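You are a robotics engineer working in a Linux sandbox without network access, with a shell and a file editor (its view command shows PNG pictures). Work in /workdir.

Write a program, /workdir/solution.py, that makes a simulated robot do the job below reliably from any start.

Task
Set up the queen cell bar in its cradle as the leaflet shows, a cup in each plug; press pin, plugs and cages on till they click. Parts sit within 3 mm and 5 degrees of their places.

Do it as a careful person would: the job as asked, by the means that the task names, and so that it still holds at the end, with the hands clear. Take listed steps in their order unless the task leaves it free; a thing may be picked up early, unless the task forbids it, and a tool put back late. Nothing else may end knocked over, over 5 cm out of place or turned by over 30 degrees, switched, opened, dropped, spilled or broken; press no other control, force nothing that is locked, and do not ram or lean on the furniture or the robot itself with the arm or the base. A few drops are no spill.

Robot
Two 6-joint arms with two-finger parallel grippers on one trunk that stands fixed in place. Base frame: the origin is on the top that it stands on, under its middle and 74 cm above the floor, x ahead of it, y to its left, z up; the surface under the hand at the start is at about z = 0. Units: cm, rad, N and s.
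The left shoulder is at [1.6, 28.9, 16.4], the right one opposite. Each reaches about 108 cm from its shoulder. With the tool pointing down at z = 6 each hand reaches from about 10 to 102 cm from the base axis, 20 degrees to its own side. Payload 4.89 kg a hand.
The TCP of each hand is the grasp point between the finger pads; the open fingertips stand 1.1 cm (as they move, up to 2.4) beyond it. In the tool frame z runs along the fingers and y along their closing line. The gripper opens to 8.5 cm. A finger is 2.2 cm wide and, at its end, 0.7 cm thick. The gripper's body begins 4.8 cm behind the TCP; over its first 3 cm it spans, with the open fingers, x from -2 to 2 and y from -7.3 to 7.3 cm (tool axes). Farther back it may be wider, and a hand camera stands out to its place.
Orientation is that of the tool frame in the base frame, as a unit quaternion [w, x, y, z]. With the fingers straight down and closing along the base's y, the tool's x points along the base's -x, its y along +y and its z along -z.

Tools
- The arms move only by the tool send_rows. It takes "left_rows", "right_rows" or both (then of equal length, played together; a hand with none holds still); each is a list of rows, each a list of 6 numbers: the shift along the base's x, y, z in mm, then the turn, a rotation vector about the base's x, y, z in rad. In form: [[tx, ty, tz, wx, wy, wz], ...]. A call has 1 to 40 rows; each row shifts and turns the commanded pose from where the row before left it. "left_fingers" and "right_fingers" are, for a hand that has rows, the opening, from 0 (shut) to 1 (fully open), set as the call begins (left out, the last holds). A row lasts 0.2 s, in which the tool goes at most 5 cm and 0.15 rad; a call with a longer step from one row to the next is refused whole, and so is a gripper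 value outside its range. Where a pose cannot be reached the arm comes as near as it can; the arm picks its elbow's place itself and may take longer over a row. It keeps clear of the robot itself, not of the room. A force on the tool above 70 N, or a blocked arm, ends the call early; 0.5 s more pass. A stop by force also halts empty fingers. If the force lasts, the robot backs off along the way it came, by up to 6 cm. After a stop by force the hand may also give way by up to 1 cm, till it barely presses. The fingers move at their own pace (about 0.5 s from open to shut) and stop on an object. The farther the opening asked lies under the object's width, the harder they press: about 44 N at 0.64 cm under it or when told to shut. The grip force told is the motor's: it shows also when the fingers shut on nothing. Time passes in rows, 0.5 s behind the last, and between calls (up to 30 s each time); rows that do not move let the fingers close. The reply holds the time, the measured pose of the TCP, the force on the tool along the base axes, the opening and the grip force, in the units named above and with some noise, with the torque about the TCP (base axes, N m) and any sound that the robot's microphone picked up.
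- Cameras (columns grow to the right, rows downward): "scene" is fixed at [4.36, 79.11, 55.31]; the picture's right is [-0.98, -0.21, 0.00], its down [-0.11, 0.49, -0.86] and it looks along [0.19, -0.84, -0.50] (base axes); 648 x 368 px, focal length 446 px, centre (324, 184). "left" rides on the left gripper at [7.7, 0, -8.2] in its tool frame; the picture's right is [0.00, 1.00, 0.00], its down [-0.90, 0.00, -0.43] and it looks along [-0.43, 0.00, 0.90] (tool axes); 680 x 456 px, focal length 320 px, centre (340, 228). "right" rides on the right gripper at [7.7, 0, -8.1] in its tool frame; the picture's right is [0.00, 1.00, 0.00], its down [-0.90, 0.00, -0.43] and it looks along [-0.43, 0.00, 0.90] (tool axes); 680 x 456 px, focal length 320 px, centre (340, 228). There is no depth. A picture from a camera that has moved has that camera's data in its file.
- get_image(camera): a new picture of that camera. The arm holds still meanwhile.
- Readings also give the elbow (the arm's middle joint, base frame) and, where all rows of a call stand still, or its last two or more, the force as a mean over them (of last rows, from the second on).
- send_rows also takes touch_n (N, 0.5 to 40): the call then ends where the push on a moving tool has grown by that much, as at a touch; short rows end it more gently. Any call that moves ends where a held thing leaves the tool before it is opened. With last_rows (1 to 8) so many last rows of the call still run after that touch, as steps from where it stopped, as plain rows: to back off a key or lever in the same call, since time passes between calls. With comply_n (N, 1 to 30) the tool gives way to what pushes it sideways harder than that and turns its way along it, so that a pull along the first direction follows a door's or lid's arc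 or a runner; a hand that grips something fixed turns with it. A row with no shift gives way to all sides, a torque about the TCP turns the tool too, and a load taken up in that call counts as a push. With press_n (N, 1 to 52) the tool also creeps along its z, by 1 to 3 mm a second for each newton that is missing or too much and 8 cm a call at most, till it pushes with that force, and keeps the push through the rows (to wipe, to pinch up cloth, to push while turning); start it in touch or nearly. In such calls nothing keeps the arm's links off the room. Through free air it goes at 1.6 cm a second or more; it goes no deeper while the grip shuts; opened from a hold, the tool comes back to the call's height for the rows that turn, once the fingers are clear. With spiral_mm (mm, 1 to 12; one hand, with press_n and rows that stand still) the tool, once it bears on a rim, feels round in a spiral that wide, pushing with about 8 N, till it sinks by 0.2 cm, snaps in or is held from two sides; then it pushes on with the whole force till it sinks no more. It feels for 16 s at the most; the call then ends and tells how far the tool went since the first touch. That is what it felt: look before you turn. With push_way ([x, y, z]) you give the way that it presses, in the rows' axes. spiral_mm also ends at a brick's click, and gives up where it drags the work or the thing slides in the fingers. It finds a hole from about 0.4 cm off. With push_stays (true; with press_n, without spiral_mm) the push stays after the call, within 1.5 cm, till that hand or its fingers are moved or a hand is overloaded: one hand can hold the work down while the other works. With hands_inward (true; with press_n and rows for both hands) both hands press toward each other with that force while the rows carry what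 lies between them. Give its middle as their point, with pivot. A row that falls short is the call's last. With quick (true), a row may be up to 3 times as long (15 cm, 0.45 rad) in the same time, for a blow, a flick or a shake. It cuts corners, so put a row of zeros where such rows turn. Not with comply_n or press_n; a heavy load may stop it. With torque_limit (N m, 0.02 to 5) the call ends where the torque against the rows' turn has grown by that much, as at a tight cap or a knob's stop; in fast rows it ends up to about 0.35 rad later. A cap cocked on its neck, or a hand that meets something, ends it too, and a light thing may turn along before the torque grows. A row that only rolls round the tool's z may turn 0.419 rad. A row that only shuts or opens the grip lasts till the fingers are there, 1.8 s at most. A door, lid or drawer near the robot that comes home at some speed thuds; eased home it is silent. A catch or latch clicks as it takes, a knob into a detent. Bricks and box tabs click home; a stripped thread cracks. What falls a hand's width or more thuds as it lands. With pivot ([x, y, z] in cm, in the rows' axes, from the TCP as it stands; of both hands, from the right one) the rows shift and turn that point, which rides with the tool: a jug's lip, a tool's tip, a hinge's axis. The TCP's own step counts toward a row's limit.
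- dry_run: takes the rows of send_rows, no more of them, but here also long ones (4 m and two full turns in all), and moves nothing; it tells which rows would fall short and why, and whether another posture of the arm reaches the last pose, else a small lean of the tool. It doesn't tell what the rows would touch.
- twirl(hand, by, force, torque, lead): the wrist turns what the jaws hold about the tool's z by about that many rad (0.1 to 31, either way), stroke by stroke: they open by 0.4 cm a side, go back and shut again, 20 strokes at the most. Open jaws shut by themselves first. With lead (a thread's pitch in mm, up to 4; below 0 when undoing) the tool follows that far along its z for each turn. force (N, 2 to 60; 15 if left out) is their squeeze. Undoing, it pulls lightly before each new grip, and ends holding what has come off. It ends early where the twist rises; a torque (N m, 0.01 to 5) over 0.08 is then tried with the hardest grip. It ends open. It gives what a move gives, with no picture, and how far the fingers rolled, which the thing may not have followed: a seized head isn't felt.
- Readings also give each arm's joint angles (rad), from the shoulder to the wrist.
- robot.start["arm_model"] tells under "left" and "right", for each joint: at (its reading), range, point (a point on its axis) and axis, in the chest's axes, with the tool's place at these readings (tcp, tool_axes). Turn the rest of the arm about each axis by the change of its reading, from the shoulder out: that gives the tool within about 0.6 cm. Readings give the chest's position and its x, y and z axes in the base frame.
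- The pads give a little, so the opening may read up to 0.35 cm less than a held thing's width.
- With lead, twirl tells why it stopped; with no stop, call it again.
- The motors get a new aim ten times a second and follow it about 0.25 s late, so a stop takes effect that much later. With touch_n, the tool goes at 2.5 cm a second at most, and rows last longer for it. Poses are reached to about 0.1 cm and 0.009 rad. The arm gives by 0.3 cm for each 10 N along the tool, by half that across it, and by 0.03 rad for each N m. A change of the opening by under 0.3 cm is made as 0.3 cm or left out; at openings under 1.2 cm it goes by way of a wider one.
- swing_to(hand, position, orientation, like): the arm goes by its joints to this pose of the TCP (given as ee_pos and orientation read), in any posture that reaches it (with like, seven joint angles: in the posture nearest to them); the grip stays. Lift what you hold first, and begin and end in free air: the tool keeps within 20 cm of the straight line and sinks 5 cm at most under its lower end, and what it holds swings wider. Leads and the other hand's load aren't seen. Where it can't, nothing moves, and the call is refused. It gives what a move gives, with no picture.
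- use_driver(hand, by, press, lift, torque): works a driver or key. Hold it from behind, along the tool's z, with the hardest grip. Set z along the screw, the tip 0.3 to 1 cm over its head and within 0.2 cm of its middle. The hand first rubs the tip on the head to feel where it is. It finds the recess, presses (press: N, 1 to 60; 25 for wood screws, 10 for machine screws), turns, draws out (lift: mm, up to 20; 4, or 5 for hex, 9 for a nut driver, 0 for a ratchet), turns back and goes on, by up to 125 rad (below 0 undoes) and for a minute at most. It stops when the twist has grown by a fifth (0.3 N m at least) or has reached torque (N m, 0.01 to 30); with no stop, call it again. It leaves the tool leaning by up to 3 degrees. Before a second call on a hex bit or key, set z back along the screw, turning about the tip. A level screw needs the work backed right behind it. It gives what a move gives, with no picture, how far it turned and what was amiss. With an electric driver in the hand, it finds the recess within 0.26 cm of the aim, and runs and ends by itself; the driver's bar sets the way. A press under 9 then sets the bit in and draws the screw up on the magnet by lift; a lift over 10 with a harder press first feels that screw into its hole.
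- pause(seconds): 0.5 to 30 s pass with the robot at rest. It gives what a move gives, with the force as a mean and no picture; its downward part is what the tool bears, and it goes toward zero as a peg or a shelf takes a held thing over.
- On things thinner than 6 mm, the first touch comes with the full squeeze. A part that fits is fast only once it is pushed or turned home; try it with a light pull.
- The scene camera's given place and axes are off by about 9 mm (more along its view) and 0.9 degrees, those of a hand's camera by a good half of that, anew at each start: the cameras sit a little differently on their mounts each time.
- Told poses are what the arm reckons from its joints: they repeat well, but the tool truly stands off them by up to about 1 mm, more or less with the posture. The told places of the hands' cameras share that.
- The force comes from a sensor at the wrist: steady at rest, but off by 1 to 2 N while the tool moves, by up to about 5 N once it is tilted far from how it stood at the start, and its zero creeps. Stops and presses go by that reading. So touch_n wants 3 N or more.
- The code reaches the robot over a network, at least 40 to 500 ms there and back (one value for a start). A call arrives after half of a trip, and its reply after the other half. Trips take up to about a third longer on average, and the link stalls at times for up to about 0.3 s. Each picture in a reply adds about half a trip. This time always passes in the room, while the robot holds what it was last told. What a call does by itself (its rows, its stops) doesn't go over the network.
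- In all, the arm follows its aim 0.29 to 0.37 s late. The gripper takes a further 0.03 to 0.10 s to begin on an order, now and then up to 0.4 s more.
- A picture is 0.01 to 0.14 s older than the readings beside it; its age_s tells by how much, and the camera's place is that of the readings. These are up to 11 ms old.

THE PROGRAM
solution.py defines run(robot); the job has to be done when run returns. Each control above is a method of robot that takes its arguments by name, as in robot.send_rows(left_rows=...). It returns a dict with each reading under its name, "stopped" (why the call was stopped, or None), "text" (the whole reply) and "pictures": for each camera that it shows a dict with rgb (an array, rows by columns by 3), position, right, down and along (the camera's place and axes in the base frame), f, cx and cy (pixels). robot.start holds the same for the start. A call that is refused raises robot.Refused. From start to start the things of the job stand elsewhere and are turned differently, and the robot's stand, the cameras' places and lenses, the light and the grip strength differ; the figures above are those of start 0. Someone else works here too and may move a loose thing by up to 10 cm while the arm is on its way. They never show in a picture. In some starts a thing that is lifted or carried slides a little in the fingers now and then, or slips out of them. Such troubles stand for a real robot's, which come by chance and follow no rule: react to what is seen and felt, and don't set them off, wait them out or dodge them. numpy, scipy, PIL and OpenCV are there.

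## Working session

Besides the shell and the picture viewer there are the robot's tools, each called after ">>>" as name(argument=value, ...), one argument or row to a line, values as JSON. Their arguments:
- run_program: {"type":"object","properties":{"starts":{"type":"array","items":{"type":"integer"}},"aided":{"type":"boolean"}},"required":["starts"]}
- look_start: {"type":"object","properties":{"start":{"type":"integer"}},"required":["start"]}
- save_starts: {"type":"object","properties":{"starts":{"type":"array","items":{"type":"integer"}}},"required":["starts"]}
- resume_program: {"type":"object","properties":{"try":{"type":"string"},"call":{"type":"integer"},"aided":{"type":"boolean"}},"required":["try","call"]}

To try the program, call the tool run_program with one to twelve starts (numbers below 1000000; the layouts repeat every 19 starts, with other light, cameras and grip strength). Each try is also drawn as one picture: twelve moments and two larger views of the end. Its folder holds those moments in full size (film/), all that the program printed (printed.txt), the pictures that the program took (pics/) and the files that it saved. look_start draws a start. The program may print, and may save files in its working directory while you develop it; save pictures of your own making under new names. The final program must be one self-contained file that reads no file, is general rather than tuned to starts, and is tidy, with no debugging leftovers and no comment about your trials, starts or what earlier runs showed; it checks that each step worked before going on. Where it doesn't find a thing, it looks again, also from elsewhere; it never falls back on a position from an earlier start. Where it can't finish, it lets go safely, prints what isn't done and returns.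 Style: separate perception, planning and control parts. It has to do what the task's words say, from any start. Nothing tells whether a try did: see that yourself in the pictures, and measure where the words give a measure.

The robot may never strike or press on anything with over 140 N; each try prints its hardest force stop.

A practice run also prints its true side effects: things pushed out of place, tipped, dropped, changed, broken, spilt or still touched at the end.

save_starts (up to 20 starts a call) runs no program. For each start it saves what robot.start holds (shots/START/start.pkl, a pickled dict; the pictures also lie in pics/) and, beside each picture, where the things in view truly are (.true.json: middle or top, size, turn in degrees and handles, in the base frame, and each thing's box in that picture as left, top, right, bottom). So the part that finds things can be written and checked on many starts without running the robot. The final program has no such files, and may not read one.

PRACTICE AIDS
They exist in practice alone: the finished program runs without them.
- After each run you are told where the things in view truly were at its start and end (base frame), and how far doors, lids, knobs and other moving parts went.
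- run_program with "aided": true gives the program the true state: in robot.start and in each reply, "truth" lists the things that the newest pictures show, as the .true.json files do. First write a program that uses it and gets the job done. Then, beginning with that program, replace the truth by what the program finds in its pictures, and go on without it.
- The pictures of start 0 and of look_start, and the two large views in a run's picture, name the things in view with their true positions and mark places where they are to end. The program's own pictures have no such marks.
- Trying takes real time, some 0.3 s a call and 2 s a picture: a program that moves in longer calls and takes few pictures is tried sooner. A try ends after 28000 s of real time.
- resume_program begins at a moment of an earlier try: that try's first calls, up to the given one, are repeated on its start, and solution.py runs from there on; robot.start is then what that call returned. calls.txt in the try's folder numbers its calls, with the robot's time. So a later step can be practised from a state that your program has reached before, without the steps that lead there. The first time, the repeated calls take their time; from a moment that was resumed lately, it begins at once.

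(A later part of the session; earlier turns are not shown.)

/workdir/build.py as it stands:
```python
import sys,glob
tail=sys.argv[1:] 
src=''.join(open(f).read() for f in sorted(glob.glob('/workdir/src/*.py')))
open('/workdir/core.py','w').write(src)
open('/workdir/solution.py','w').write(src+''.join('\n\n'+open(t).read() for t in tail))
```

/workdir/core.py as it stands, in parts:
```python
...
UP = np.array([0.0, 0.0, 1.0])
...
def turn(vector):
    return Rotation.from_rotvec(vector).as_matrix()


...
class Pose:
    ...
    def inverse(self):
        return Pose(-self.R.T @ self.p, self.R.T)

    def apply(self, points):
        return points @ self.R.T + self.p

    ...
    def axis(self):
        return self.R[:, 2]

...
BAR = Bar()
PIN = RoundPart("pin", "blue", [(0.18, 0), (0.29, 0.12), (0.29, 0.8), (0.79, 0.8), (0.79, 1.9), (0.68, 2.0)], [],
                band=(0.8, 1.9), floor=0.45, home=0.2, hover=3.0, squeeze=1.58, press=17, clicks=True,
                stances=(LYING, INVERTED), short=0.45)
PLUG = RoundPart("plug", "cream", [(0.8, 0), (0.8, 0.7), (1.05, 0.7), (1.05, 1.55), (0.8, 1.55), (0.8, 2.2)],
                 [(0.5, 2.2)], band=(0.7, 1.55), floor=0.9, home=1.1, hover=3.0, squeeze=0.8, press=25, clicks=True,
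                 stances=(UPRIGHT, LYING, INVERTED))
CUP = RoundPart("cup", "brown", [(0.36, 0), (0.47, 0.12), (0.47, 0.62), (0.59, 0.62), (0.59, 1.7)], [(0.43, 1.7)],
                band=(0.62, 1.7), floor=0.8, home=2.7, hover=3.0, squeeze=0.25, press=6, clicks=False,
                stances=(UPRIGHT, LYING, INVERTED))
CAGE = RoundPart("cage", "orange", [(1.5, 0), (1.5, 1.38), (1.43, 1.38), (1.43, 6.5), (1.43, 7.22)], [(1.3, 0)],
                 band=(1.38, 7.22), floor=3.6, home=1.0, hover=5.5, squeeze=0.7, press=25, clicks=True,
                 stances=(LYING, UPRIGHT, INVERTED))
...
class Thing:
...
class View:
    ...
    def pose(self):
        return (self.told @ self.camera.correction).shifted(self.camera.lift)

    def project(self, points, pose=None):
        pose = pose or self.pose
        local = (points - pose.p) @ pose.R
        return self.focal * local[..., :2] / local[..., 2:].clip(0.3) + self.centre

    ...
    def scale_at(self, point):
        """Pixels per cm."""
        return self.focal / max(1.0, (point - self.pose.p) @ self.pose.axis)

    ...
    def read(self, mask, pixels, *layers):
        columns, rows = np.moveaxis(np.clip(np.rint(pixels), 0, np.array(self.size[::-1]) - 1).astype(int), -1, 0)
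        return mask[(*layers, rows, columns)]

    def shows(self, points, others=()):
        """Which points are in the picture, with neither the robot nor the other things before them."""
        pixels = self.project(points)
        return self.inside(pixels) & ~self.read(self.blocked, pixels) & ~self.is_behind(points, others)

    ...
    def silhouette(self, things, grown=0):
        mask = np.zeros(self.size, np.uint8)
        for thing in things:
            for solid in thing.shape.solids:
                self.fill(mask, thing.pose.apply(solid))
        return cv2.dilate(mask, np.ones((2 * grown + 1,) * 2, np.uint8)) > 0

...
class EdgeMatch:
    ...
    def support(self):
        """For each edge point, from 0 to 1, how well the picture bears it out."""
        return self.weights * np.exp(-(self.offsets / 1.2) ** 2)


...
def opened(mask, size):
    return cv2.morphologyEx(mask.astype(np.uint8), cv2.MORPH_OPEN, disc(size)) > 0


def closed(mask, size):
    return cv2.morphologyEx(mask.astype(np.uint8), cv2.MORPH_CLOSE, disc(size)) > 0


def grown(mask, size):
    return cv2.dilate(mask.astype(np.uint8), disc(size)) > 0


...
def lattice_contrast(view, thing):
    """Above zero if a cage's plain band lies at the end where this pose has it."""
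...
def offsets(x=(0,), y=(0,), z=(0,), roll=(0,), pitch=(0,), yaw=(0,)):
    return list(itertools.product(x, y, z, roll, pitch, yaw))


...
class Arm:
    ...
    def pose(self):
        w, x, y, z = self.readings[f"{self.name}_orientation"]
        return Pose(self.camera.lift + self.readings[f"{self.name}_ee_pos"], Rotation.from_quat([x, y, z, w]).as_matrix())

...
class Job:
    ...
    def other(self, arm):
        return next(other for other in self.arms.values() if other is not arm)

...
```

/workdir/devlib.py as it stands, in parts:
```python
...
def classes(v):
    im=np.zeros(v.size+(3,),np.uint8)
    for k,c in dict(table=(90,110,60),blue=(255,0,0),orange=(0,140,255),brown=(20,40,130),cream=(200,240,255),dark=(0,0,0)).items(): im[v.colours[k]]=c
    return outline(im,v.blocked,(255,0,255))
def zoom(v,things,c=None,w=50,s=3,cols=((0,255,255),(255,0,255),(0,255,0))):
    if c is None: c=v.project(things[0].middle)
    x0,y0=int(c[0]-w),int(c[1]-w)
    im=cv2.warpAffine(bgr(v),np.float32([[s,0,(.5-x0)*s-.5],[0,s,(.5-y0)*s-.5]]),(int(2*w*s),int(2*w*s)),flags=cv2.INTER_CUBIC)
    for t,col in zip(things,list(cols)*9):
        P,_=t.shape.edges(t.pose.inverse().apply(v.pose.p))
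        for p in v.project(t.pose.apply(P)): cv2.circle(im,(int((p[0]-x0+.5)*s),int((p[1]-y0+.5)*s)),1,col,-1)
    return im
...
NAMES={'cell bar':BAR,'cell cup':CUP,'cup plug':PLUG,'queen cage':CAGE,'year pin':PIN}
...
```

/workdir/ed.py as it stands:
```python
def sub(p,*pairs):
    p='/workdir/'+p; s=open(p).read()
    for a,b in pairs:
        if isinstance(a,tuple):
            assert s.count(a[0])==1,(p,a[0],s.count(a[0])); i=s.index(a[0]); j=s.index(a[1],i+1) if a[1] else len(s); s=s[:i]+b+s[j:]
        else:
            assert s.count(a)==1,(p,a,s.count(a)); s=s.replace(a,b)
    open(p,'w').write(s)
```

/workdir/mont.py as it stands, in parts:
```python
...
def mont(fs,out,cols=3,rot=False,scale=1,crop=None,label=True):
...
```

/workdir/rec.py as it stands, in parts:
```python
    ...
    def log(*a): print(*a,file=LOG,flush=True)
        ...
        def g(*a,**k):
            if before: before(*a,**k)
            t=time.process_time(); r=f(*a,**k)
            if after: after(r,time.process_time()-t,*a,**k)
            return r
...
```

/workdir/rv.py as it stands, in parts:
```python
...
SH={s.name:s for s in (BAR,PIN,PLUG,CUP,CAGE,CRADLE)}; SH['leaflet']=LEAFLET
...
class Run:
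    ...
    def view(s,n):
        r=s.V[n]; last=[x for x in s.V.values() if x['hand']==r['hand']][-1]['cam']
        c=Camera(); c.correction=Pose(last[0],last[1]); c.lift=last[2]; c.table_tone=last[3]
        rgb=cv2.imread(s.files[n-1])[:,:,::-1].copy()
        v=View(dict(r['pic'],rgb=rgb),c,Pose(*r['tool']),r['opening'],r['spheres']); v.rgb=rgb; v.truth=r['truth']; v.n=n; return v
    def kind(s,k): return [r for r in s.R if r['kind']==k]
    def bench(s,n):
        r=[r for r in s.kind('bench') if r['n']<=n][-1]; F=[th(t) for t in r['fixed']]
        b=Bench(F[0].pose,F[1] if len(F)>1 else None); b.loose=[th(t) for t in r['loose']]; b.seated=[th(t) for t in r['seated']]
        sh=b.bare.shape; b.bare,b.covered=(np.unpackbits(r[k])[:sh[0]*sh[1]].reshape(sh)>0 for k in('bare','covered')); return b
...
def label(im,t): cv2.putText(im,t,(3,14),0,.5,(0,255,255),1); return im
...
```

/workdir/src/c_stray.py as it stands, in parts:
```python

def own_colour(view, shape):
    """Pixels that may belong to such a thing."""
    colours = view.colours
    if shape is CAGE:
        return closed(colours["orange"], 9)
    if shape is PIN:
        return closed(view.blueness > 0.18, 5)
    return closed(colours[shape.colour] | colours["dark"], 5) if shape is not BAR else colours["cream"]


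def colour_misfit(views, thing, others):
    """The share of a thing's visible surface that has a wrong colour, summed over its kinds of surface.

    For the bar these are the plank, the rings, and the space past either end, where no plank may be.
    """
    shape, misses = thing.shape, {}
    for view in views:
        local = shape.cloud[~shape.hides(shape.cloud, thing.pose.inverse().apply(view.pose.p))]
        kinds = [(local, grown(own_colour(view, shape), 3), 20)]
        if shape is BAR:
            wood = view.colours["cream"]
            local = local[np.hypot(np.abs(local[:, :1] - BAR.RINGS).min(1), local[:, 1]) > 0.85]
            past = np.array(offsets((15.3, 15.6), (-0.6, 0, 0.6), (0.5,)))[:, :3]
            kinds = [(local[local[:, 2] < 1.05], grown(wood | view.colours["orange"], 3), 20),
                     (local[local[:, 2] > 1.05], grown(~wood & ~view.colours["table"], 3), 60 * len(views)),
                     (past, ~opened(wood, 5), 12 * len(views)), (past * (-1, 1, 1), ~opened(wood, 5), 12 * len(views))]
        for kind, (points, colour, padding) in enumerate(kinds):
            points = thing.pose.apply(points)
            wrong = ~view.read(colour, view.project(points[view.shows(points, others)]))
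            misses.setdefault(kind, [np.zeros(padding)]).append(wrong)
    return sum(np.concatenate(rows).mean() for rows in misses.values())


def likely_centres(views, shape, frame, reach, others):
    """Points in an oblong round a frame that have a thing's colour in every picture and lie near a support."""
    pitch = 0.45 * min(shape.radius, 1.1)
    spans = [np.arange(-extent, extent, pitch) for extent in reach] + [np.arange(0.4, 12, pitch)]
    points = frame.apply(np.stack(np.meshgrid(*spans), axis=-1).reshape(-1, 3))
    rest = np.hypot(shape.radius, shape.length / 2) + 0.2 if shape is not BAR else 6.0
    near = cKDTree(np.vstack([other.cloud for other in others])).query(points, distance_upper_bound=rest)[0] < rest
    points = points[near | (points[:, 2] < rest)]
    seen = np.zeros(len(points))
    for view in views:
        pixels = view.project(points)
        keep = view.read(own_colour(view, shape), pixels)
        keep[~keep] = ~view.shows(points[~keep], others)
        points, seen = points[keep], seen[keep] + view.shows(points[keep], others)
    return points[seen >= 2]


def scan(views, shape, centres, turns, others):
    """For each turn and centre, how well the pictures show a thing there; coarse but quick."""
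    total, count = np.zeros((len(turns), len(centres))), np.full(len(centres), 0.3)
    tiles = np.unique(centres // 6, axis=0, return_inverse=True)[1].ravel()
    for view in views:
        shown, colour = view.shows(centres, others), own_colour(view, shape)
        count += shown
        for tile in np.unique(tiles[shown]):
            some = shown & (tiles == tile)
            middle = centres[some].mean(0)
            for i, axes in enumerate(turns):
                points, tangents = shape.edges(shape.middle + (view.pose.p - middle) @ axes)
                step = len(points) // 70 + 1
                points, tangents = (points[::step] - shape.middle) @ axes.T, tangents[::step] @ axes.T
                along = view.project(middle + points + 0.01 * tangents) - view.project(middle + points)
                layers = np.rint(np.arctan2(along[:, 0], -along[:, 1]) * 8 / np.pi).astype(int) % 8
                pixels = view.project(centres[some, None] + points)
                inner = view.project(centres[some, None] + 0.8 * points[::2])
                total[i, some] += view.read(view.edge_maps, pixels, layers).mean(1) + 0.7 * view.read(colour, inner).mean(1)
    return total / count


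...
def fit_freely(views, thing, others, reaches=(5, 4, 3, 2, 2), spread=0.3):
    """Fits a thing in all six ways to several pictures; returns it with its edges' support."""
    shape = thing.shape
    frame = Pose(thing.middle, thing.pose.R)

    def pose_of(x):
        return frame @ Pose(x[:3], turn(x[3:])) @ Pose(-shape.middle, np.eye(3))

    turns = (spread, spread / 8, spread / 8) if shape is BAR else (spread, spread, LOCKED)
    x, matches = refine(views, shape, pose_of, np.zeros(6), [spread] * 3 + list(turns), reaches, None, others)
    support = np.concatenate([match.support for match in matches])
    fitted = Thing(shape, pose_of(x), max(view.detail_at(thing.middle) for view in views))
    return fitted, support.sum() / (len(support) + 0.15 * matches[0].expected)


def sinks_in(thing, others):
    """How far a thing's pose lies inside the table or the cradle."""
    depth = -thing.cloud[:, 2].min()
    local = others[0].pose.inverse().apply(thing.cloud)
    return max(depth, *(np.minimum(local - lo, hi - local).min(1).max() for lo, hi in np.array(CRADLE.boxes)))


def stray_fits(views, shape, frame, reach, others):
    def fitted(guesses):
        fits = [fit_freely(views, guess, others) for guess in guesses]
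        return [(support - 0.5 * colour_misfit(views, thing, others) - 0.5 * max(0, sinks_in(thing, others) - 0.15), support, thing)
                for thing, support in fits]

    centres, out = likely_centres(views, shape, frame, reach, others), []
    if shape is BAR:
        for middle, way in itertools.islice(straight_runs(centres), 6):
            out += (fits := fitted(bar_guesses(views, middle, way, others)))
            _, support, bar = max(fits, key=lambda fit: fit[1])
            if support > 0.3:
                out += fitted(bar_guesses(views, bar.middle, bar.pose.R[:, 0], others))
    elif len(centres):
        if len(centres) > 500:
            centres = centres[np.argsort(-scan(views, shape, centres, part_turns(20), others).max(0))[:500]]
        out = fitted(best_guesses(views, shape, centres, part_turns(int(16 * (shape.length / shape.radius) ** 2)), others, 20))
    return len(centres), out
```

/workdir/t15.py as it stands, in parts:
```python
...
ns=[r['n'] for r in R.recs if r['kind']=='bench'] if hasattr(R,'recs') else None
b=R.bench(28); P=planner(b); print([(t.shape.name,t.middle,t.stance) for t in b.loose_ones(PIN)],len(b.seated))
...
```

```bash
cd /workdir && python - <<'E'
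from ed import sub
sub('src/c_stray.py',("""            local = local[np.hypot(np.abs(local[:, :1] - BAR.RINGS).min(1), local[:, 1]) > 0.85]
            past = np.array(offsets((15.3, 15.6), (-0.6, 0, 0.6), (0.5,)))[:, :3]
            kinds = [(local[local[:, 2] < 1.05], grown(wood | view.colours["orange"], 3), 20),
                     (local[local[:, 2] > 1.05], grown(~wood & ~view.colours["table"], 3), 60 * len(views)),
""","""            from_ring = np.hypot(np.abs(local[:, :1] - BAR.RINGS).min(1), local[:, 1])
            past = np.array(offsets((15.3, 15.6), (-0.6, 0, 0.6), (0.5,)))[:, :3]
            kinds = [(local[local[:, 2] < 1.05], grown(wood | view.colours["orange"], 3), 20),
                     (local[(local[:, 2] > 1.05) & (from_ring > 0.85)], grown(~wood & ~view.colours["table"], 3), 60 * len(views)),
                     (local[(local[:, 2] == 0) & (np.abs(from_ring - 1) < 0.2)], ~view.colours["brown"], 20),
"""))
E
python build.py rec.py
cat > t21.py <<'E'
from rv import *
def truths(V,shape):
    T={}
    for v in V:
        for x in v.truth:
            if NAMES.get(x['name']) is shape: T[tuple(np.round(np.array(x['centre'])*2))]=x
    return list(T.values())
def drops(s):
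    R=Run(f'023_start{s}'); L=open(R.d+'/log.txt').read().split('\n'); out=[]
    shape=None
    for l in L:
        if 'locate_resting' in l: shape=SH[l.split()[2]]
        if l.startswith('SETBACK') and 'held up' in l:
            n=int(l.split()[2][1:]); out.append((shape,n))
    return R,out
if __name__=='__main__':
  for s in map(int,sys.argv[1:]):
    R,D=drops(s)
    for shape,n in D:
        loc={r['n'] for r in R.kind('locate_resting')}; ns=[]
        for k in range(n+1,n+4):
            if k in loc or k not in R.V: break
            ns.append(k)
        if len(ns)<2: continue
        V=[R.view(k) for k in ns]; b=R.bench(n); others=b.fixed+b.seated
        T=[x for x in truths(V,shape) if (np.abs(b.cradle.inverse().apply(np.array(x['centre'])))[:2]<(22,11)).all() and not any(np.linalg.norm(o.middle-x['centre'])<.6 and o.shape is shape for o in b.seated)]
        t=time.time(); c,F=stray_fits(V,shape,b.cradle,(22,11),others); F.sort(key=lambda f:-f[0]); t=time.time()-t
        def tilt(f): return np.degrees(np.arccos(f[2].pose.axis[2].clip(-1,1)))
        def near(f,x): return np.linalg.norm(f[2].middle-x['centre'])<.45
        o=f'{s} #{n} {shape.name} v{len(V)} c{c} {t:.0f}s '
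        for x in T:
            good=[f for f in F if near(f,x) and abs(tilt(f)-x['tilt'])<15]; bad=[f for f in F if np.linalg.norm(f[2].middle-x['centre'])<1 and abs(tilt(f)-x['tilt'])>=25]
            o+=f"[z{x['centre'][2]} t{x['tilt']}: "+(f'{good[0][0]:.2f}/{good[0][1]:.2f} e{np.linalg.norm(good[0][2].middle-x["centre"]):.2f} t{tilt(good[0]):.0f}' if good else 'MISS')+(f' alt {bad[0][0]:.2f} t{tilt(bad[0]):.0f}' if bad else '')+'] '
        false=[f for f in F if not any(np.linalg.norm(f[2].middle-x['centre'])<1 for x in T)]
        if false: f=false[0]; o+=f'false {f[0]:.2f}/{f[1]:.2f} at {b.cradle.inverse().apply(f[2].middle).round(1)}'
        print(o,flush=True)
E
python t21.py 0 4 5 > /tmp/a 2>&1 & python t21.py 7 11 14 > /tmp/b 2>&1; wait; cat /tmp/a /tmp/b
```

```text
0 #41 cup v3 c500 6s [z0.6 t90: MISS] [z0.9 t0: 0.69/0.71 e0.20 t3 alt 0.52 t168] false 0.21/0.33 at [-16.   -3.2   0.9]
0 #45 cup v3 c500 6s [z0.6 t90: 0.72/0.73 e0.15 t92 alt 0.41 t42] false 0.37/0.48 at [16.3 -2.9  0.9]
0 #49 cup v3 c500 7s [z0.6 t90: 0.66/0.67 e0.14 t94 alt 0.43 t49] 
0 #53 cup v3 c500 7s [z0.6 t90: 0.63/0.64 e0.17 t91 alt 0.44 t50] [z4.5 t0: 0.57/0.69 e0.14 t0 alt 0.44 t176] 
0 #57 cage v3 c257 5s [z7.3 t0: MISS] [z7.5 t16: MISS alt 0.04 t160] false 0.26/0.36 at [-22.1   5.4   3.6]
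0 #61 cage v3 c500 7s [z1.5 t91: 0.45/0.54 e0.12 t91 alt -0.55 t53] [z7.8 t33: MISS] [z7.3 t0: MISS] false 0.20/0.46 at [-21.7   3.5   3.2]
0 #69 cage v3 c500 5s [z1.4 t91: MISS] false 0.41/0.49 at [ -5.3 -10.4   2.2]
4 #39 cup v3 c500 7s [z0.6 t90: 0.66/0.67 e0.07 t92 alt 0.47 t40] false 0.27/0.49 at [-7.5 -6.9  0.6]
4 #43 cup v3 c500 8s [z0.6 t90: MISS] [z0.6 t90: 0.67/0.67 e0.11 t91 alt 0.40 t50] false 0.56/0.64 at [-8.4 -8.9  1.1]
4 #47 cup v3 c500 8s [z0.6 t90: MISS] [z6.1 t0: MISS] [z0.6 t90: 0.62/0.62 e0.12 t96] false 0.56/0.57 at [-7.9 -9.1  1.4]
4 #51 cup v3 c500 8s [z0.6 t90: MISS] [z6.1 t0: 0.76/0.82 e0.09 t1 alt 0.45 t165] [z0.6 t90: 0.75/0.77 e0.08 t89] [z0.6 t90: 0.68/0.68 e0.10 t92] false 0.66/0.70 at [-6.5 -9.9  1. ]
4 #55 cage v3 c500 10s [z1.5 t91: 0.04/0.46 e0.44 t82] [z1.5 t91: 0.55/0.63 e0.07 t90] [z7.3 t0: 0.55/0.63 e0.13 t1 alt 0.40 t180] false -0.25/0.43 at [-18.4  -5.1   2.4]
5 #23 plug v3 c500 3s [z1.1 t65: 0.66/0.67 e0.09 t64 alt 0.67 t117] false 0.17/0.18 at [-13.4  -0.2   3.8]
5 #27 plug v3 c500 3s [z1.1 t65: MISS alt 0.46 t159] [z1.1 t180: 0.61/0.61 e0.18 t178 alt 0.56 t14] false 0.33/0.36 at [21.6 -3.1  1. ]
5 #31 plug v3 c500 3s [z1.1 t65: MISS] [z1.1 t180: 0.67/0.67 e0.12 t178 alt 0.60 t2] [z1.1 t0: 0.80/0.80 e0.06 t2 alt 0.79 t179] 
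5 #35 plug v3 c500 3s [z1.1 t65: MISS] [z1.1 t180: 0.69/0.69 e0.11 t179 alt 0.64 t1] false 0.29/0.29 at [20.9 -2.6  1.3]
5 #39 cup v3 c500 6s [z4.5 t0: MISS alt 0.48 t29] false 0.37/0.43 at [9.6 0.2 4.4]
5 #43 cup v3 c500 6s [z4.5 t0: 0.66/0.68 e0.08 t1 alt 0.54 t143] [z4.5 t0: 0.69/0.72 e0.10 t1 alt 0.53 t170] 
5 #47 cup v3 c500 6s [z4.5 t0: 0.58/0.64 e0.07 t2 alt 0.39 t40] [z4.5 t0: 0.59/0.63 e0.12 t6 alt 0.44 t30] 
5 #51 cup v3 c500 7s [z4.5 t0: 0.54/0.57 e0.14 t9 alt 0.41 t172] [z4.5 t0: 0.47/0.52 e0.08 t6 alt 0.44 t142] false 0.54/0.65 at [-21.1  -7.    1. ]
5 #55 cage v3 c500 7s [z3.6 t180: 0.44/0.63 e0.14 t180 alt 0.37 t2] [z1.5 t91: 0.57/0.66 e0.06 t89 alt -0.66 t53] false -0.05/0.42 at [-19.   -6.1   2.8]
5 #59 cage v3 c500 7s [z3.6 t180: 0.54/0.66 e0.15 t179 alt 0.43 t1] [z2.0 t100: 0.32/0.48 e0.25 t101 alt 0.10 t56] false 0.29/0.43 at [-8.6 -4.5  3.3]
7 #38 cup v3 c500 7s [z0.9 t0: MISS] [z6.2 t0: 0.58/0.71 e0.17 t3 alt 0.34 t172] false 0.34/0.42 at [12.8  2.2  3.9]
7 #42 cup v3 c500 7s [z6.2 t0: 0.78/0.83 e0.15 t3 alt 0.51 t175] [z6.2 t0: 0.80/0.84 e0.11 t1 alt 0.46 t150] false 0.31/0.34 at [12.3  2.2  2.9]
7 #46 cup v3 c500 8s [z6.2 t0: 0.54/0.64 e0.32 t3 alt 0.50 t177] [z6.2 t0: 0.65/0.71 e0.10 t1 alt 0.46 t150] [z6.2 t0: 0.63/0.68 e0.09 t2 alt 0.42 t78] false 0.41/0.45 at [-10.3  -0.9   5.5]
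7 #50 cup v3 c500 8s [z6.2 t0: 0.68/0.75 e0.12 t2 alt 0.48 t177] [z6.2 t0: 0.77/0.80 e0.13 t1 alt 0.50 t80] [z6.2 t0: 0.75/0.79 e0.09 t0 alt 0.44 t171] false 0.50/0.52 at [-4.5 -0.7  5.5]
7 #54 cage v3 c500 6s [z7.9 t25: MISS] [z1.5 t91: 0.54/0.62 e0.11 t92 alt -0.80 t60] [z7.3 t0: MISS] [z7.4 t25: MISS] false 0.19/0.29 at [-9.6 -0.8  6.3]
7 #58 cage v3 c500 8s [z2.1 t102: 0.58/0.63 e0.08 t102] [z7.3 t0: 0.49/0.58 e0.08 t1 alt 0.32 t178] [z1.5 t91: 0.44/0.61 e0.19 t93] false 0.11/0.43 at [ 2.8 -6.2  2.3]
7 #62 cage v3 c500 8s [z2.1 t102: 0.48/0.59 e0.26 t106 alt -0.71 t142] [z7.3 t0: MISS] [z7.7 t21: MISS] [z7.3 t0: MISS] false 0.42/0.48 at [-11.2  -2.1   7.8]
11 #38 cup v3 c500 7s [z2.0 t132: MISS] false 0.58/0.67 at [-5.6  8.8  1.5]
11 #42 cup v3 c500 8s [z2.0 t132: MISS] [z5.6 t0: 0.77/0.80 e0.02 t0 alt 0.52 t177] false 0.57/0.63 at [-5.1  7.9  1.1]
11 #46 cup v3 c500 7s [z2.0 t132: MISS] [z6.2 t0: 0.71/0.83 e0.11 t1] [z5.6 t0: 0.73/0.76 e0.02 t2 alt 0.47 t172] false 0.41/0.55 at [-16.6   2.9   0.4]
11 #50 cup v3 c500 7s [z0.9 t180: 0.69/0.71 e0.12 t179 alt 0.45 t3] [z2.0 t132: MISS] [z6.2 t0: 0.74/0.82 e0.12 t1 alt 0.43 t172] [z5.6 t0: 0.72/0.76 e0.03 t0 alt 0.44 t177] false 0.48/0.57 at [-0.9 -0.8  4.6]
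11 #54 cage v3 c500 8s [z1.5 t91: MISS] false 0.30/0.41 at [-22.3  -3.2   2.5]
11 #58 cage v3 c500 7s [z1.5 t91: 0.57/0.66 e0.10 t90 alt -0.68 t128] [z1.5 t91: MISS] [z1.5 t91: 0.61/0.71 e0.14 t91 alt -0.59 t18] false 0.02/0.43 at [-10.5  -9.    1.5]
11 #62 cage v3 c500 6s [z1.5 t91: 0.54/0.63 e0.40 t91 alt -0.08 t64] [z1.5 t91: MISS] false 0.34/0.45 at [-10.   -4.    3.5]
11 #66 cage v3 c500 7s [z1.5 t91: MISS alt -0.27 t55] [z1.5 t91: 0.31/0.60 e0.20 t77 alt -0.59 t54] [z1.5 t91: MISS] false 0.20/0.55 at [-10.   -7.8   2.5]
14 #23 pin v3 c69 2s [z1.0 t180: 0.82/0.85 e0.05 t180 alt 0.42 t34] 
14 #27 plug v3 c500 2s [z4.7 t0: 0.73/0.73 e0.06 t1 alt 0.70 t179] false 0.38/0.41 at [-5.6 -1.   3.7]
14 #31 plug v3 c500 3s [z4.7 t0: 0.70/0.70 e0.05 t0 alt 0.67 t179] [z4.7 t0: 0.74/0.74 e0.06 t0 alt 0.49 t179] 
14 #35 plug v3 c500 3s [z4.7 t0: MISS alt 0.43 t140] [z4.7 t0: 0.69/0.69 e0.06 t0 alt 0.67 t179] [z4.7 t0: 0.67/0.67 e0.07 t1 alt 0.64 t178] false 0.41/0.44 at [-0.1  0.3  3.7]
14 #39 plug v3 c500 3s [z4.7 t0: 0.73/0.73 e0.03 t2 alt 0.64 t178] [z4.7 t0: 0.71/0.71 e0.04 t1 alt 0.67 t178] [z4.7 t0: 0.71/0.71 e0.07 t2 alt 0.70 t177] [z1.1 t90: MISS] false 0.48/0.48 at [-1.1 -0.2  3.8]
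14 #43 cup v3 c500 6s [z0.9 t0: MISS] [z0.6 t90: 0.69/0.70 e0.02 t91 alt 0.55 t62] [z0.9 t0: 0.83/0.83 e0.05 t1 alt 0.56 t172] 
14 #47 cup v3 c500 7s [z4.5 t0: 0.70/0.78 e0.06 t1 alt 0.47 t171] [z0.6 t90: MISS alt 0.48 t127] [z0.9 t0: 0.82/0.83 e0.09 t1 alt 0.57 t169] 
14 #51 cup v3 c500 7s [z4.5 t0: 0.56/0.59 e0.14 t9 alt 0.54 t38] [z0.6 t90: MISS alt 0.53 t117] [z4.5 t0: 0.72/0.76 e0.05 t3 alt 0.56 t170] 
14 #55 cup v3 c500 7s [z4.5 t0: 0.59/0.72 e0.11 t2 alt 0.41 t126] [z4.5 t0: MISS] [z0.6 t90: 0.68/0.70 e0.05 t90 alt 0.43 t118] [z4.5 t0: 0.57/0.63 e0.24 t15 alt 0.43 t159] false 0.37/0.42 at [-10.    0.3   4.1]
14 #59 cage v3 c215 4s [z1.5 t91: -0.29/0.35 e0.44 t104 alt -0.93 t20] false 0.36/0.55 at [-13.1  -6.1   1.5]
14 #63 cage v3 c500 5s [z1.4 t91: 0.50/0.61 e0.21 t89 alt -0.23 t51] false 0.50/0.53 at [-10.6 -11.    3.3]
14 #71 cage v3 c500 5s [z1.5 t91: MISS] [z1.5 t91: MISS] false 0.51/0.52 at [-10.2  -9.6   3.8]
```

```bash
cd /workdir && python - <<'E'
from ed import sub
sub('src/c_stray.py',
("""        pixels = view.project(points)
        keep = view.read(own_colour(view, shape), pixels)
""","""        margin = 0 if shape is BAR else 0.9 * shape.radius * view.scale_at(frame.p)
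        keep = view.read(~grown(~own_colour(view, shape), margin), view.project(points))
"""),
("inner = view.project(centres[some, None] + 0.8 * points[::2])","inner = view.project(centres[some, None] + 0.9 * points[::2])"),
("+ 0.7 * view.read(colour, inner).mean(1)","+ view.read(colour, inner).mean(1)"),
("""    return fitted, support.sum() / (len(support) + 0.15 * matches[0].expected)
""","""    fitted.gain = (support - 0.45).sum() / len(shape.rims[0][0]) if shape is not BAR else 0
    return fitted, support.sum() / (len(support) + 0.15 * matches[0].expected)
"""),
("def stray_fits(views, shape, frame, reach, others):","def stray_fits(views, shape, frame, reach, others, drop=None):"),
("""    centres, out = likely_centres(views, shape, frame, reach, others), []
""","""    centres, out = likely_centres(views, shape, frame, reach, others), []
    if drop: centres = drop(centres)
"""))
E
python build.py rec.py
cat > t21.py <<'E'
from rv import *
def truths(V,shape):
    T={}
    for v in V:
        for x in v.truth:
            if NAMES.get(x['name']) is shape: T[tuple(np.round(np.array(x['centre'])*2))]=x
    return list(T.values())
CASES={0:[('cup',54,(36.5,12.3,4.5)),('cage',58,(37.5,-9.5,7.3)),('cup',42,(47.9,.2,.6))],4:[('cup',40,(43.3,-12.5,.6)),('cup',48,(37.6,-6.5,6.1)),('cup',52,(37.6,-6.5,6.1)),('cage',56,(37.5,-19.5,7.3))],
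5:[('plug',24,(23.4,-19.4,1.1)),('plug',28,(37.4,-4.9,1.1)),('cup',40,(32.6,-14.4,4.5)),('cup',44,(32.6,-8.4,4.5)),('cage',56,(25.1,-22.1,3.6)),('cage',60,(39,-14,2))],
7:[('cage',59,(32.1,-13.9,2.1)),('cage',59,(37.5,-19.5,7.3))],11:[('cup',39,(39.4,-.7,2)),('cup',43,(37.3,.1,5.6)),('cup',43,(39.4,-.7,2)),('cup',59,(39.4,-4.1,1.6))],
14:[('pin',24,(26.5,-6.8,1)),('plug',28,(33.4,-11,4.7)),('plug',32,(31.9,-4.9,4.7)),('plug',36,(32.5,1.7,4.7)),('plug',40,(24.9,8.1,1.1)),('cup',48,(32.6,-8.4,4.5)),('cup',52,(32.5,-1.4,4.5)),('cup',56,(32.5,4.5,4.5))]}
if __name__=='__main__':
  for s in map(int,sys.argv[1:]):
    R=Run(f'023_start{s}')
    for name,n,p in CASES[s]:
        shape=SH[name]; p=np.array(p); V=[R.view(k) for k in range(n,n+3)]; b=R.bench(n); others=b.fixed+b.seated
        T=truths(V,shape); x=min(T,key=lambda x:np.linalg.norm(x['centre']-p)); rest=[y for y in T if np.linalg.norm(y['centre']-p)>1]
        def drop(c):
            for y in rest: c=c[np.linalg.norm(c-y['centre'],axis=1)>shape.length*.6+.8]
            return c
        vis=sum(v.shows(p[None]+.3*UP,others)[0] for v in V)
        t=time.time(); c,F=stray_fits(V,shape,b.cradle,(23,13),others,drop); F.sort(key=lambda f:-f[0]); t=time.time()-t
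        def tilt(f): return np.degrees(np.arccos(f.pose.axis[2].clip(-1,1)))
        o=f"{s} #{n} {name} vis{vis} c{c} {t:.0f}s z{x['centre'][2]} t{x['tilt']}: "
        if F:
            f=F[0]; g,sup=fit_freely(V,Thing(shape,f[2].pose@Pose(shape.length*UP,turn((np.pi,0,0)))),others)
            o+=f'{f[0]:.2f}/{f[1]:.2f} e{np.linalg.norm(f[2].middle-p):.2f} t{tilt(f[2]):.0f} gain {f[2].gain:.2f} flip {g.gain:.2f} t{tilt(g):.0f}'
            if shape is CAGE: o+=f' lat {[round(float(lattice_contrast(v,f[2])),1) for v in V]}'
        false=[f for f in F if np.linalg.norm(f[2].middle-p)>1]
        if false: f=false[0]; o+=f' | false {f[0]:.2f}/{f[1]:.2f} at {b.cradle.inverse().apply(f[2].middle).round(1)}'
        print(o,flush=True)
E
python t21.py 0 4 5 > /tmp/a 2>&1 & python t21.py 7 11 14 > /tmp/b 2>&1; wait; cat /tmp/a /tmp/b
```

```text
0 #54 cup vis3 c500 6s z4.5 t0: 0.57/0.69 e0.14 t1 gain 4.22 flip 2.64 t176 | false 0.33/0.37 at [-12.3   2.4   3.2]
0 #58 cage vis3 c0 1s z7.3 t0: 
0 #42 cup vis1 c500 5s z0.6 t90: 0.56/0.72 e21.22 t76 gain 1.62 flip -0.16 t91 | false 0.56/0.72 at [-16.2   3.1   0.5]
4 #40 cup vis3 c500 6s z0.6 t90: 0.66/0.67 e0.07 t92 gain 4.05 flip 0.88 t96 | false 0.32/0.34 at [11.2  2.5  3.7]
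4 #48 cup vis3 c500 7s z6.1 t0: 0.59/0.60 e15.76 t88 gain 3.57 flip 2.82 t92 | false 0.59/0.60 at [-8.2 -9.4  1.1]
4 #52 cup vis3 c500 7s z6.1 t0: 0.76/0.82 e0.09 t1 gain 4.95 flip 1.24 t174 | false 0.65/0.68 at [ -6.6 -10.    1.1]
4 #56 cage vis3 c50 3s z7.3 t0: 0.16/0.33 e1.29 t24 gain -1.12 flip -1.43 t158 lat [0.5, 0.1, -0.2] | false 0.16/0.33 at [-9.6 -1.3  7.3]
5 #24 plug vis3 c173 2s z1.1 t65: 0.66/0.67 e0.09 t64 gain 3.87 flip 3.60 t117 | false 0.30/0.31 at [ 1.1 -0.2  3.6]
5 #28 plug vis3 c435 2s z1.1 t180: 0.59/0.63 e0.18 t159 gain 2.51 flip 2.36 t20 | false 0.33/0.33 at [21.3 -2.7  1.1]
5 #40 cup vis3 c500 5s z4.5 t0: 0.54/0.57 e0.44 t24 gain 2.02 flip 1.67 t155 | false 0.36/0.46 at [12.1 -1.6  0.7]
5 #44 cup vis3 c500 5s z4.5 t0: 0.67/0.70 e0.12 t3 gain 3.32 flip 2.29 t170
5 #56 cage vis2 c22 2s z3.6 t180: 0.44/0.63 e0.14 t180 gain 2.58 flip 1.24 t2 lat [0.5, -0.1, 1.1] | false -0.73/0.22 at [-16.6   6.8   2.1]
5 #60 cage vis3 c223 4s z2.0 t100: 0.32/0.43 e2.80 t50 gain 0.14 flip -0.29 t130 lat [0.3, 0.5, 1.0] | false 0.32/0.43 at [-8.  -5.7  4.5]
7 #59 cage vis3 c290 5s z2.1 t102: 0.43/0.56 e0.12 t76 gain 1.78 flip 2.78 t102 lat [-2.0, -1.8, -2.0] | false 0.12/0.39 at [-4.2  3.8  3.3]
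7 #59 cage vis3 c31 3s z7.3 t0: 0.37/0.45 e0.57 t3 gain 0.27 flip 0.04 t174 lat [1.5, 2.8, 2.2] | false 0.24/0.40 at [-9.6 -0.5 10. ]
11 #39 cup vis1 c500 6s z2.0 t132: 0.46/0.55 e11.03 t106 gain 2.44 flip 2.49 t85 | false 0.46/0.55 at [-4.9  8.2  0.7]
11 #43 cup vis3 c500 6s z5.6 t0: 0.78/0.79 e0.02 t0 gain 5.92 flip 1.55 t172 | false 0.46/0.56 at [-3.3  7.6  0.5]
11 #43 cup vis2 c500 6s z2.0 t132: 0.49/0.49 e0.07 t54 gain 1.05 flip -1.08 t127 | false 0.46/0.56 at [-3.3  7.6  0.5]
11 #59 cup vis2 c500 6s z1.6 t90: 0.60/0.60 e0.04 t90 gain 1.95 flip -0.92 t86 | false 0.51/0.55 at [-3.2  7.4  0.9]
14 #24 pin vis3 c17 2s z1.0 t180: 0.82/0.85 e0.04 t179 gain 12.26 flip 5.70 t3
14 #28 plug vis3 c211 2s z4.7 t0: 0.73/0.73 e0.05 t1 gain 4.54 flip 3.70 t179 | false 0.36/0.37 at [-5.6 -0.6  3.8]
14 #32 plug vis3 c216 2s z4.7 t0: 0.74/0.74 e0.06 t0 gain 4.61 flip 3.77 t179 | false 0.45/0.45 at [0.2 0.2 3.8]
14 #36 plug vis3 c252 2s z4.7 t0: 0.68/0.68 e0.08 t179 gain 3.21 flip 3.99 t1 | false 0.34/0.35 at [7.2 0.4 3.8]
14 #40 plug vis3 c330 2s z1.1 t90: 0.59/0.59 e21.62 t3 gain 1.89 flip 1.96 t176 | false 0.59/0.59 at [-6.4 -1.2  4.4]
14 #48 cup vis3 c500 6s z4.5 t0: 0.52/0.63 e13.69 t59 gain 1.77 flip 0.33 t98 | false 0.52/0.63 at [-16.1   3.2   0.7]
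14 #52 cup vis3 c500 5s z4.5 t0: 0.65/0.69 e0.14 t10 gain 3.39 flip 2.15 t169
14 #56 cup vis3 c500 6s z4.5 t0: 0.38/0.41 e19.49 t57 gain -0.04 flip -0.93 t127 | false 0.38/0.41 at [-10.    0.3   4.1]
```

```bash
cd /workdir && cat > t19.py <<'E'
from rv import *
ims=[];cl=[]
for run,ns,p in (('023_start0',(58,59),(37.5,-9.5,7.3)),('023_start4',(56,57,58),(37.5,-19.5,7.3)),('023_start5',(60,61,62),(39,-14,2))):
    R=Run(run)
    for n in ns:
        v=R.view(n); c=v.project(np.array(p)); ims.append(label(zoom(v,[],c,w=80,s=1.4),f'{run} {n}'))
        v.rgb=classes(v)[:,:,::-1]; cl.append(zoom(v,[],c,w=80,s=1.4))
mont(ims+cl,'v/m.jpg',8)
E
python t19.py
```

```text
(no output)
```

View /workdir/v/m.jpg

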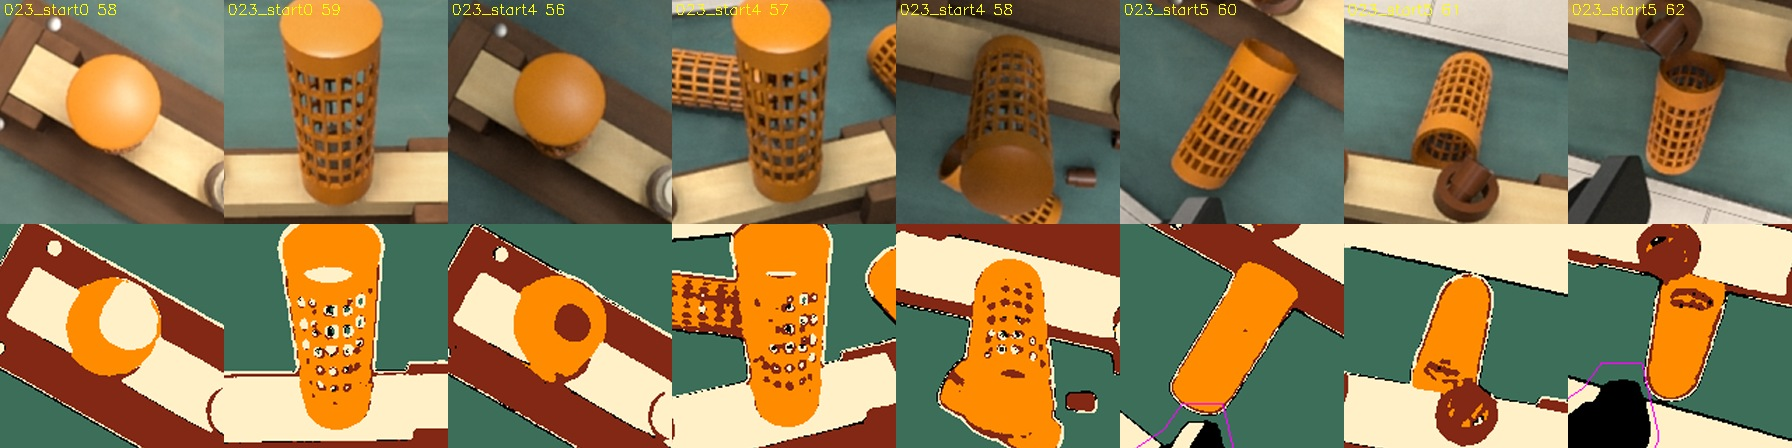

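```bash
cd /workdir && python - <<'E'
from ed import sub
sub('src/c_stray.py',
(("def own_colour(","def colour_misfit"),'''@functools.lru_cache(16)
def own_colour(view, shape):
    """Pixels that may belong to such a thing."""
    if shape is BAR:
        return view.colours["cream"]
    if shape in (CUP, PLUG):
        return closed(view.colours[shape.colour] | view.colours["dark"], 5)
    mask = opened(closed(view.colours["orange"] if shape is CAGE else view.blueness > 0.18, 5), 5).astype(np.uint8)
    for outline in cv2.findContours(mask, cv2.RETR_EXTERNAL, cv2.CHAIN_APPROX_SIMPLE)[0]:
        cv2.fillConvexPoly(mask, cv2.convexHull(outline), 1)
    return mask > 0


'''),
("""    For the bar these are the plank, the rings, and the space past either end, where no plank may be.
""","""    The space round a pin or cage, and past either end of the bar, counts as one where its colour must not be.
"""),
("""    return sum(np.concatenate(rows).mean() for rows in misses.values())
""","""        if shape in (PIN, CAGE):
            alike = [thing, *(other for other in others if other.shape is shape)]
            ring = view.silhouette([thing], 9) & ~view.silhouette(alike, 3) & ~view.blocked
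            misses.setdefault("round", [np.zeros(20)]).append(own_colour(view, shape)[ring])
    return sum(np.concatenate(rows).mean() for rows in misses.values())
"""),
("0.9 * shape.radius * view.scale_at(frame.p)","0.6 * shape.radius * view.scale_at(frame.p)"),
("""                inner = view.project(centres[some, None] + 0.9 * points[::2])
                total[i, some] += view.read(view.edge_maps, pixels, layers).mean(1) + view.read(colour, inner).mean(1)
""","""                inner, outer = (view.read(colour, view.project(centres[some, None] + size * points[::2])).mean(1)
                                for size in (0.9, 1.3))
                total[i, some] += view.read(view.edge_maps, pixels, layers).mean(1) + inner - (shape in (PIN, CAGE)) * outer
"""),
("- 0.5 * max(0, sinks_in(thing, others) - 0.15)","- max(0, sinks_in(thing, others) - 0.12) / shape.radius"),
)
E
python build.py rec.py; sed -i 's/shape.length\*.6+.8/shape.length*.6+1.5/' t21.py
python t21.py 0 4 5 > /tmp/a 2>&1 & python t21.py 7 11 14 > /tmp/b 2>&1; wait; cat /tmp/a /tmp/b
```

```text
0 #54 cup vis3 c500 8s z4.5 t0: 0.57/0.69 e0.14 t1 gain 4.22 flip 2.64 t176 | false 0.34/0.35 at [-11.1   2.4   3. ]
0 #58 cage vis3 c0 1s z7.3 t0: 
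0 #42 cup vis1 c500 6s z0.6 t90: 0.27/0.31 e17.94 t86 gain -2.36 flip -3.09 t82 | false 0.27/0.31 at [-15.   -1.3   3.9]
4 #40 cup vis3 c500 8s z0.6 t90: 0.66/0.67 e0.07 t92 gain 4.05 flip 0.88 t96 | false 0.32/0.34 at [11.2  2.5  3.7]
4 #48 cup vis3 c500 9s z6.1 t0: 0.59/0.60 e15.76 t88 gain 3.57 flip 2.82 t92 | false 0.59/0.60 at [-8.2 -9.4  1.1]
4 #52 cup vis3 c500 9s z6.1 t0: 0.76/0.82 e0.09 t1 gain 4.95 flip 1.24 t174 | false 0.65/0.68 at [ -6.6 -10.    1.1]
4 #56 cage vis3 c230 6s z7.3 t0: 0.50/0.63 e0.13 t1 gain 2.65 flip 0.15 t180 lat [0.7, 2.7, 2.2] | false 0.12/0.31 at [-9.6  0.4  8.9]
5 #24 plug vis3 c283 2s z1.1 t65: 0.66/0.67 e0.09 t64 gain 3.87 flip 3.60 t117 | false 0.30/0.31 at [ 1.1 -0.2  3.6]
5 #28 plug vis3 c500 3s z1.1 t180: 0.53/0.63 e0.18 t159 gain 2.51 flip 2.36 t20 | false 0.33/0.33 at [21.3 -2.7  1.1]
5 #40 cup vis3 c500 7s z4.5 t0: 0.50/0.55 e0.49 t26 gain 1.75 flip 1.31 t157 | false 0.34/0.42 at [-9.5 -0.4  5.5]
5 #44 cup vis3 c500 7s z4.5 t0: 0.66/0.71 e0.12 t2 gain 3.45 flip 2.29 t170 | false 0.47/0.50 at [-16.4  12.6   1.1]
5 #56 cage vis2 c62 3s z3.6 t180: 0.49/0.63 e0.14 t180 gain 2.58 flip 1.24 t2 lat [0.5, -0.1, 1.1] | false -0.03/0.28 at [-18.    8.3   3.7]
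5 #60 cage vis3 c333 6s z2.0 t100: 0.67/0.70 e0.08 t100 gain 3.20 flip 2.43 t79 lat [1.8, 1.6, 1.7] | false 0.22/0.41 at [-8.1 -4.   4.2]
7 #59 cage vis3 c459 7s z2.1 t102: 0.60/0.63 e0.11 t103 gain 2.80 flip 2.17 t76 lat [1.8, 1.9, 2.1] | false 0.21/0.36 at [-4.1  5.3  3.3]
7 #59 cage vis3 c236 5s z7.3 t0: 0.55/0.58 e0.08 t1 gain 2.08 flip 0.13 t179 lat [1.5, 2.6, 2.3] | false 0.22/0.38 at [-9.2 -0.1  9.7]
11 #39 cup vis1 c500 8s z2.0 t132: 0.49/0.59 e11.03 t99 gain 3.21 flip 3.20 t97 | false 0.49/0.59 at [-4.9  8.2  1. ]
11 #43 cup vis3 c500 8s z5.6 t0: 0.77/0.80 e0.02 t0 gain 6.07 flip 1.47 t175 | false 0.56/0.64 at [-3.3  7.2  1.1]
11 #43 cup vis2 c500 9s z2.0 t132: 0.56/0.64 e9.55 t54 gain 4.01 flip 4.11 t126 | false 0.56/0.64 at [-3.3  7.2  1.1]
11 #59 cup vis2 c500 8s z1.6 t90: 0.57/0.65 e9.33 t66 gain 4.43 flip 3.69 t126 | false 0.57/0.65 at [-4.4  7.4  1.3]
14 #24 pin vis3 c40 2s z1.0 t180: 0.83/0.85 e0.05 t179 gain 12.18 flip 5.69 t2
14 #28 plug vis3 c297 2s z4.7 t0: 0.73/0.73 e0.05 t1 gain 4.54 flip 3.70 t179 | false 0.24/0.41 at [-5.6 -0.4  3.7]
14 #32 plug vis3 c290 2s z4.7 t0: 0.74/0.74 e0.06 t0 gain 4.61 flip 3.77 t179 | false 0.45/0.45 at [0.2 0.2 3.8]
14 #36 plug vis3 c304 2s z4.7 t0: 0.68/0.68 e0.08 t179 gain 3.21 flip 3.99 t1 | false 0.34/0.35 at [7.2 0.4 3.8]
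14 #40 plug vis3 c371 2s z1.1 t90: 0.47/0.49 e24.18 t131 gain 0.59 flip 0.45 t49 | false 0.47/0.49 at [-8.8 -2.5  3.1]
14 #48 cup vis3 c500 8s z4.5 t0: 0.46/0.53 e0.52 t31 gain 1.47 flip 1.37 t153 | false 0.45/0.47 at [-15.5   3.    1.7]
14 #52 cup vis3 c500 7s z4.5 t0: 0.72/0.77 e0.05 t2 gain 4.13 flip 2.93 t171
14 #56 cup vis3 c500 7s z4.5 t0: 0.38/0.41 e19.49 t57 gain -0.04 flip -0.93 t127 | false 0.38/0.41 at [-10.    0.3   4.1]
```

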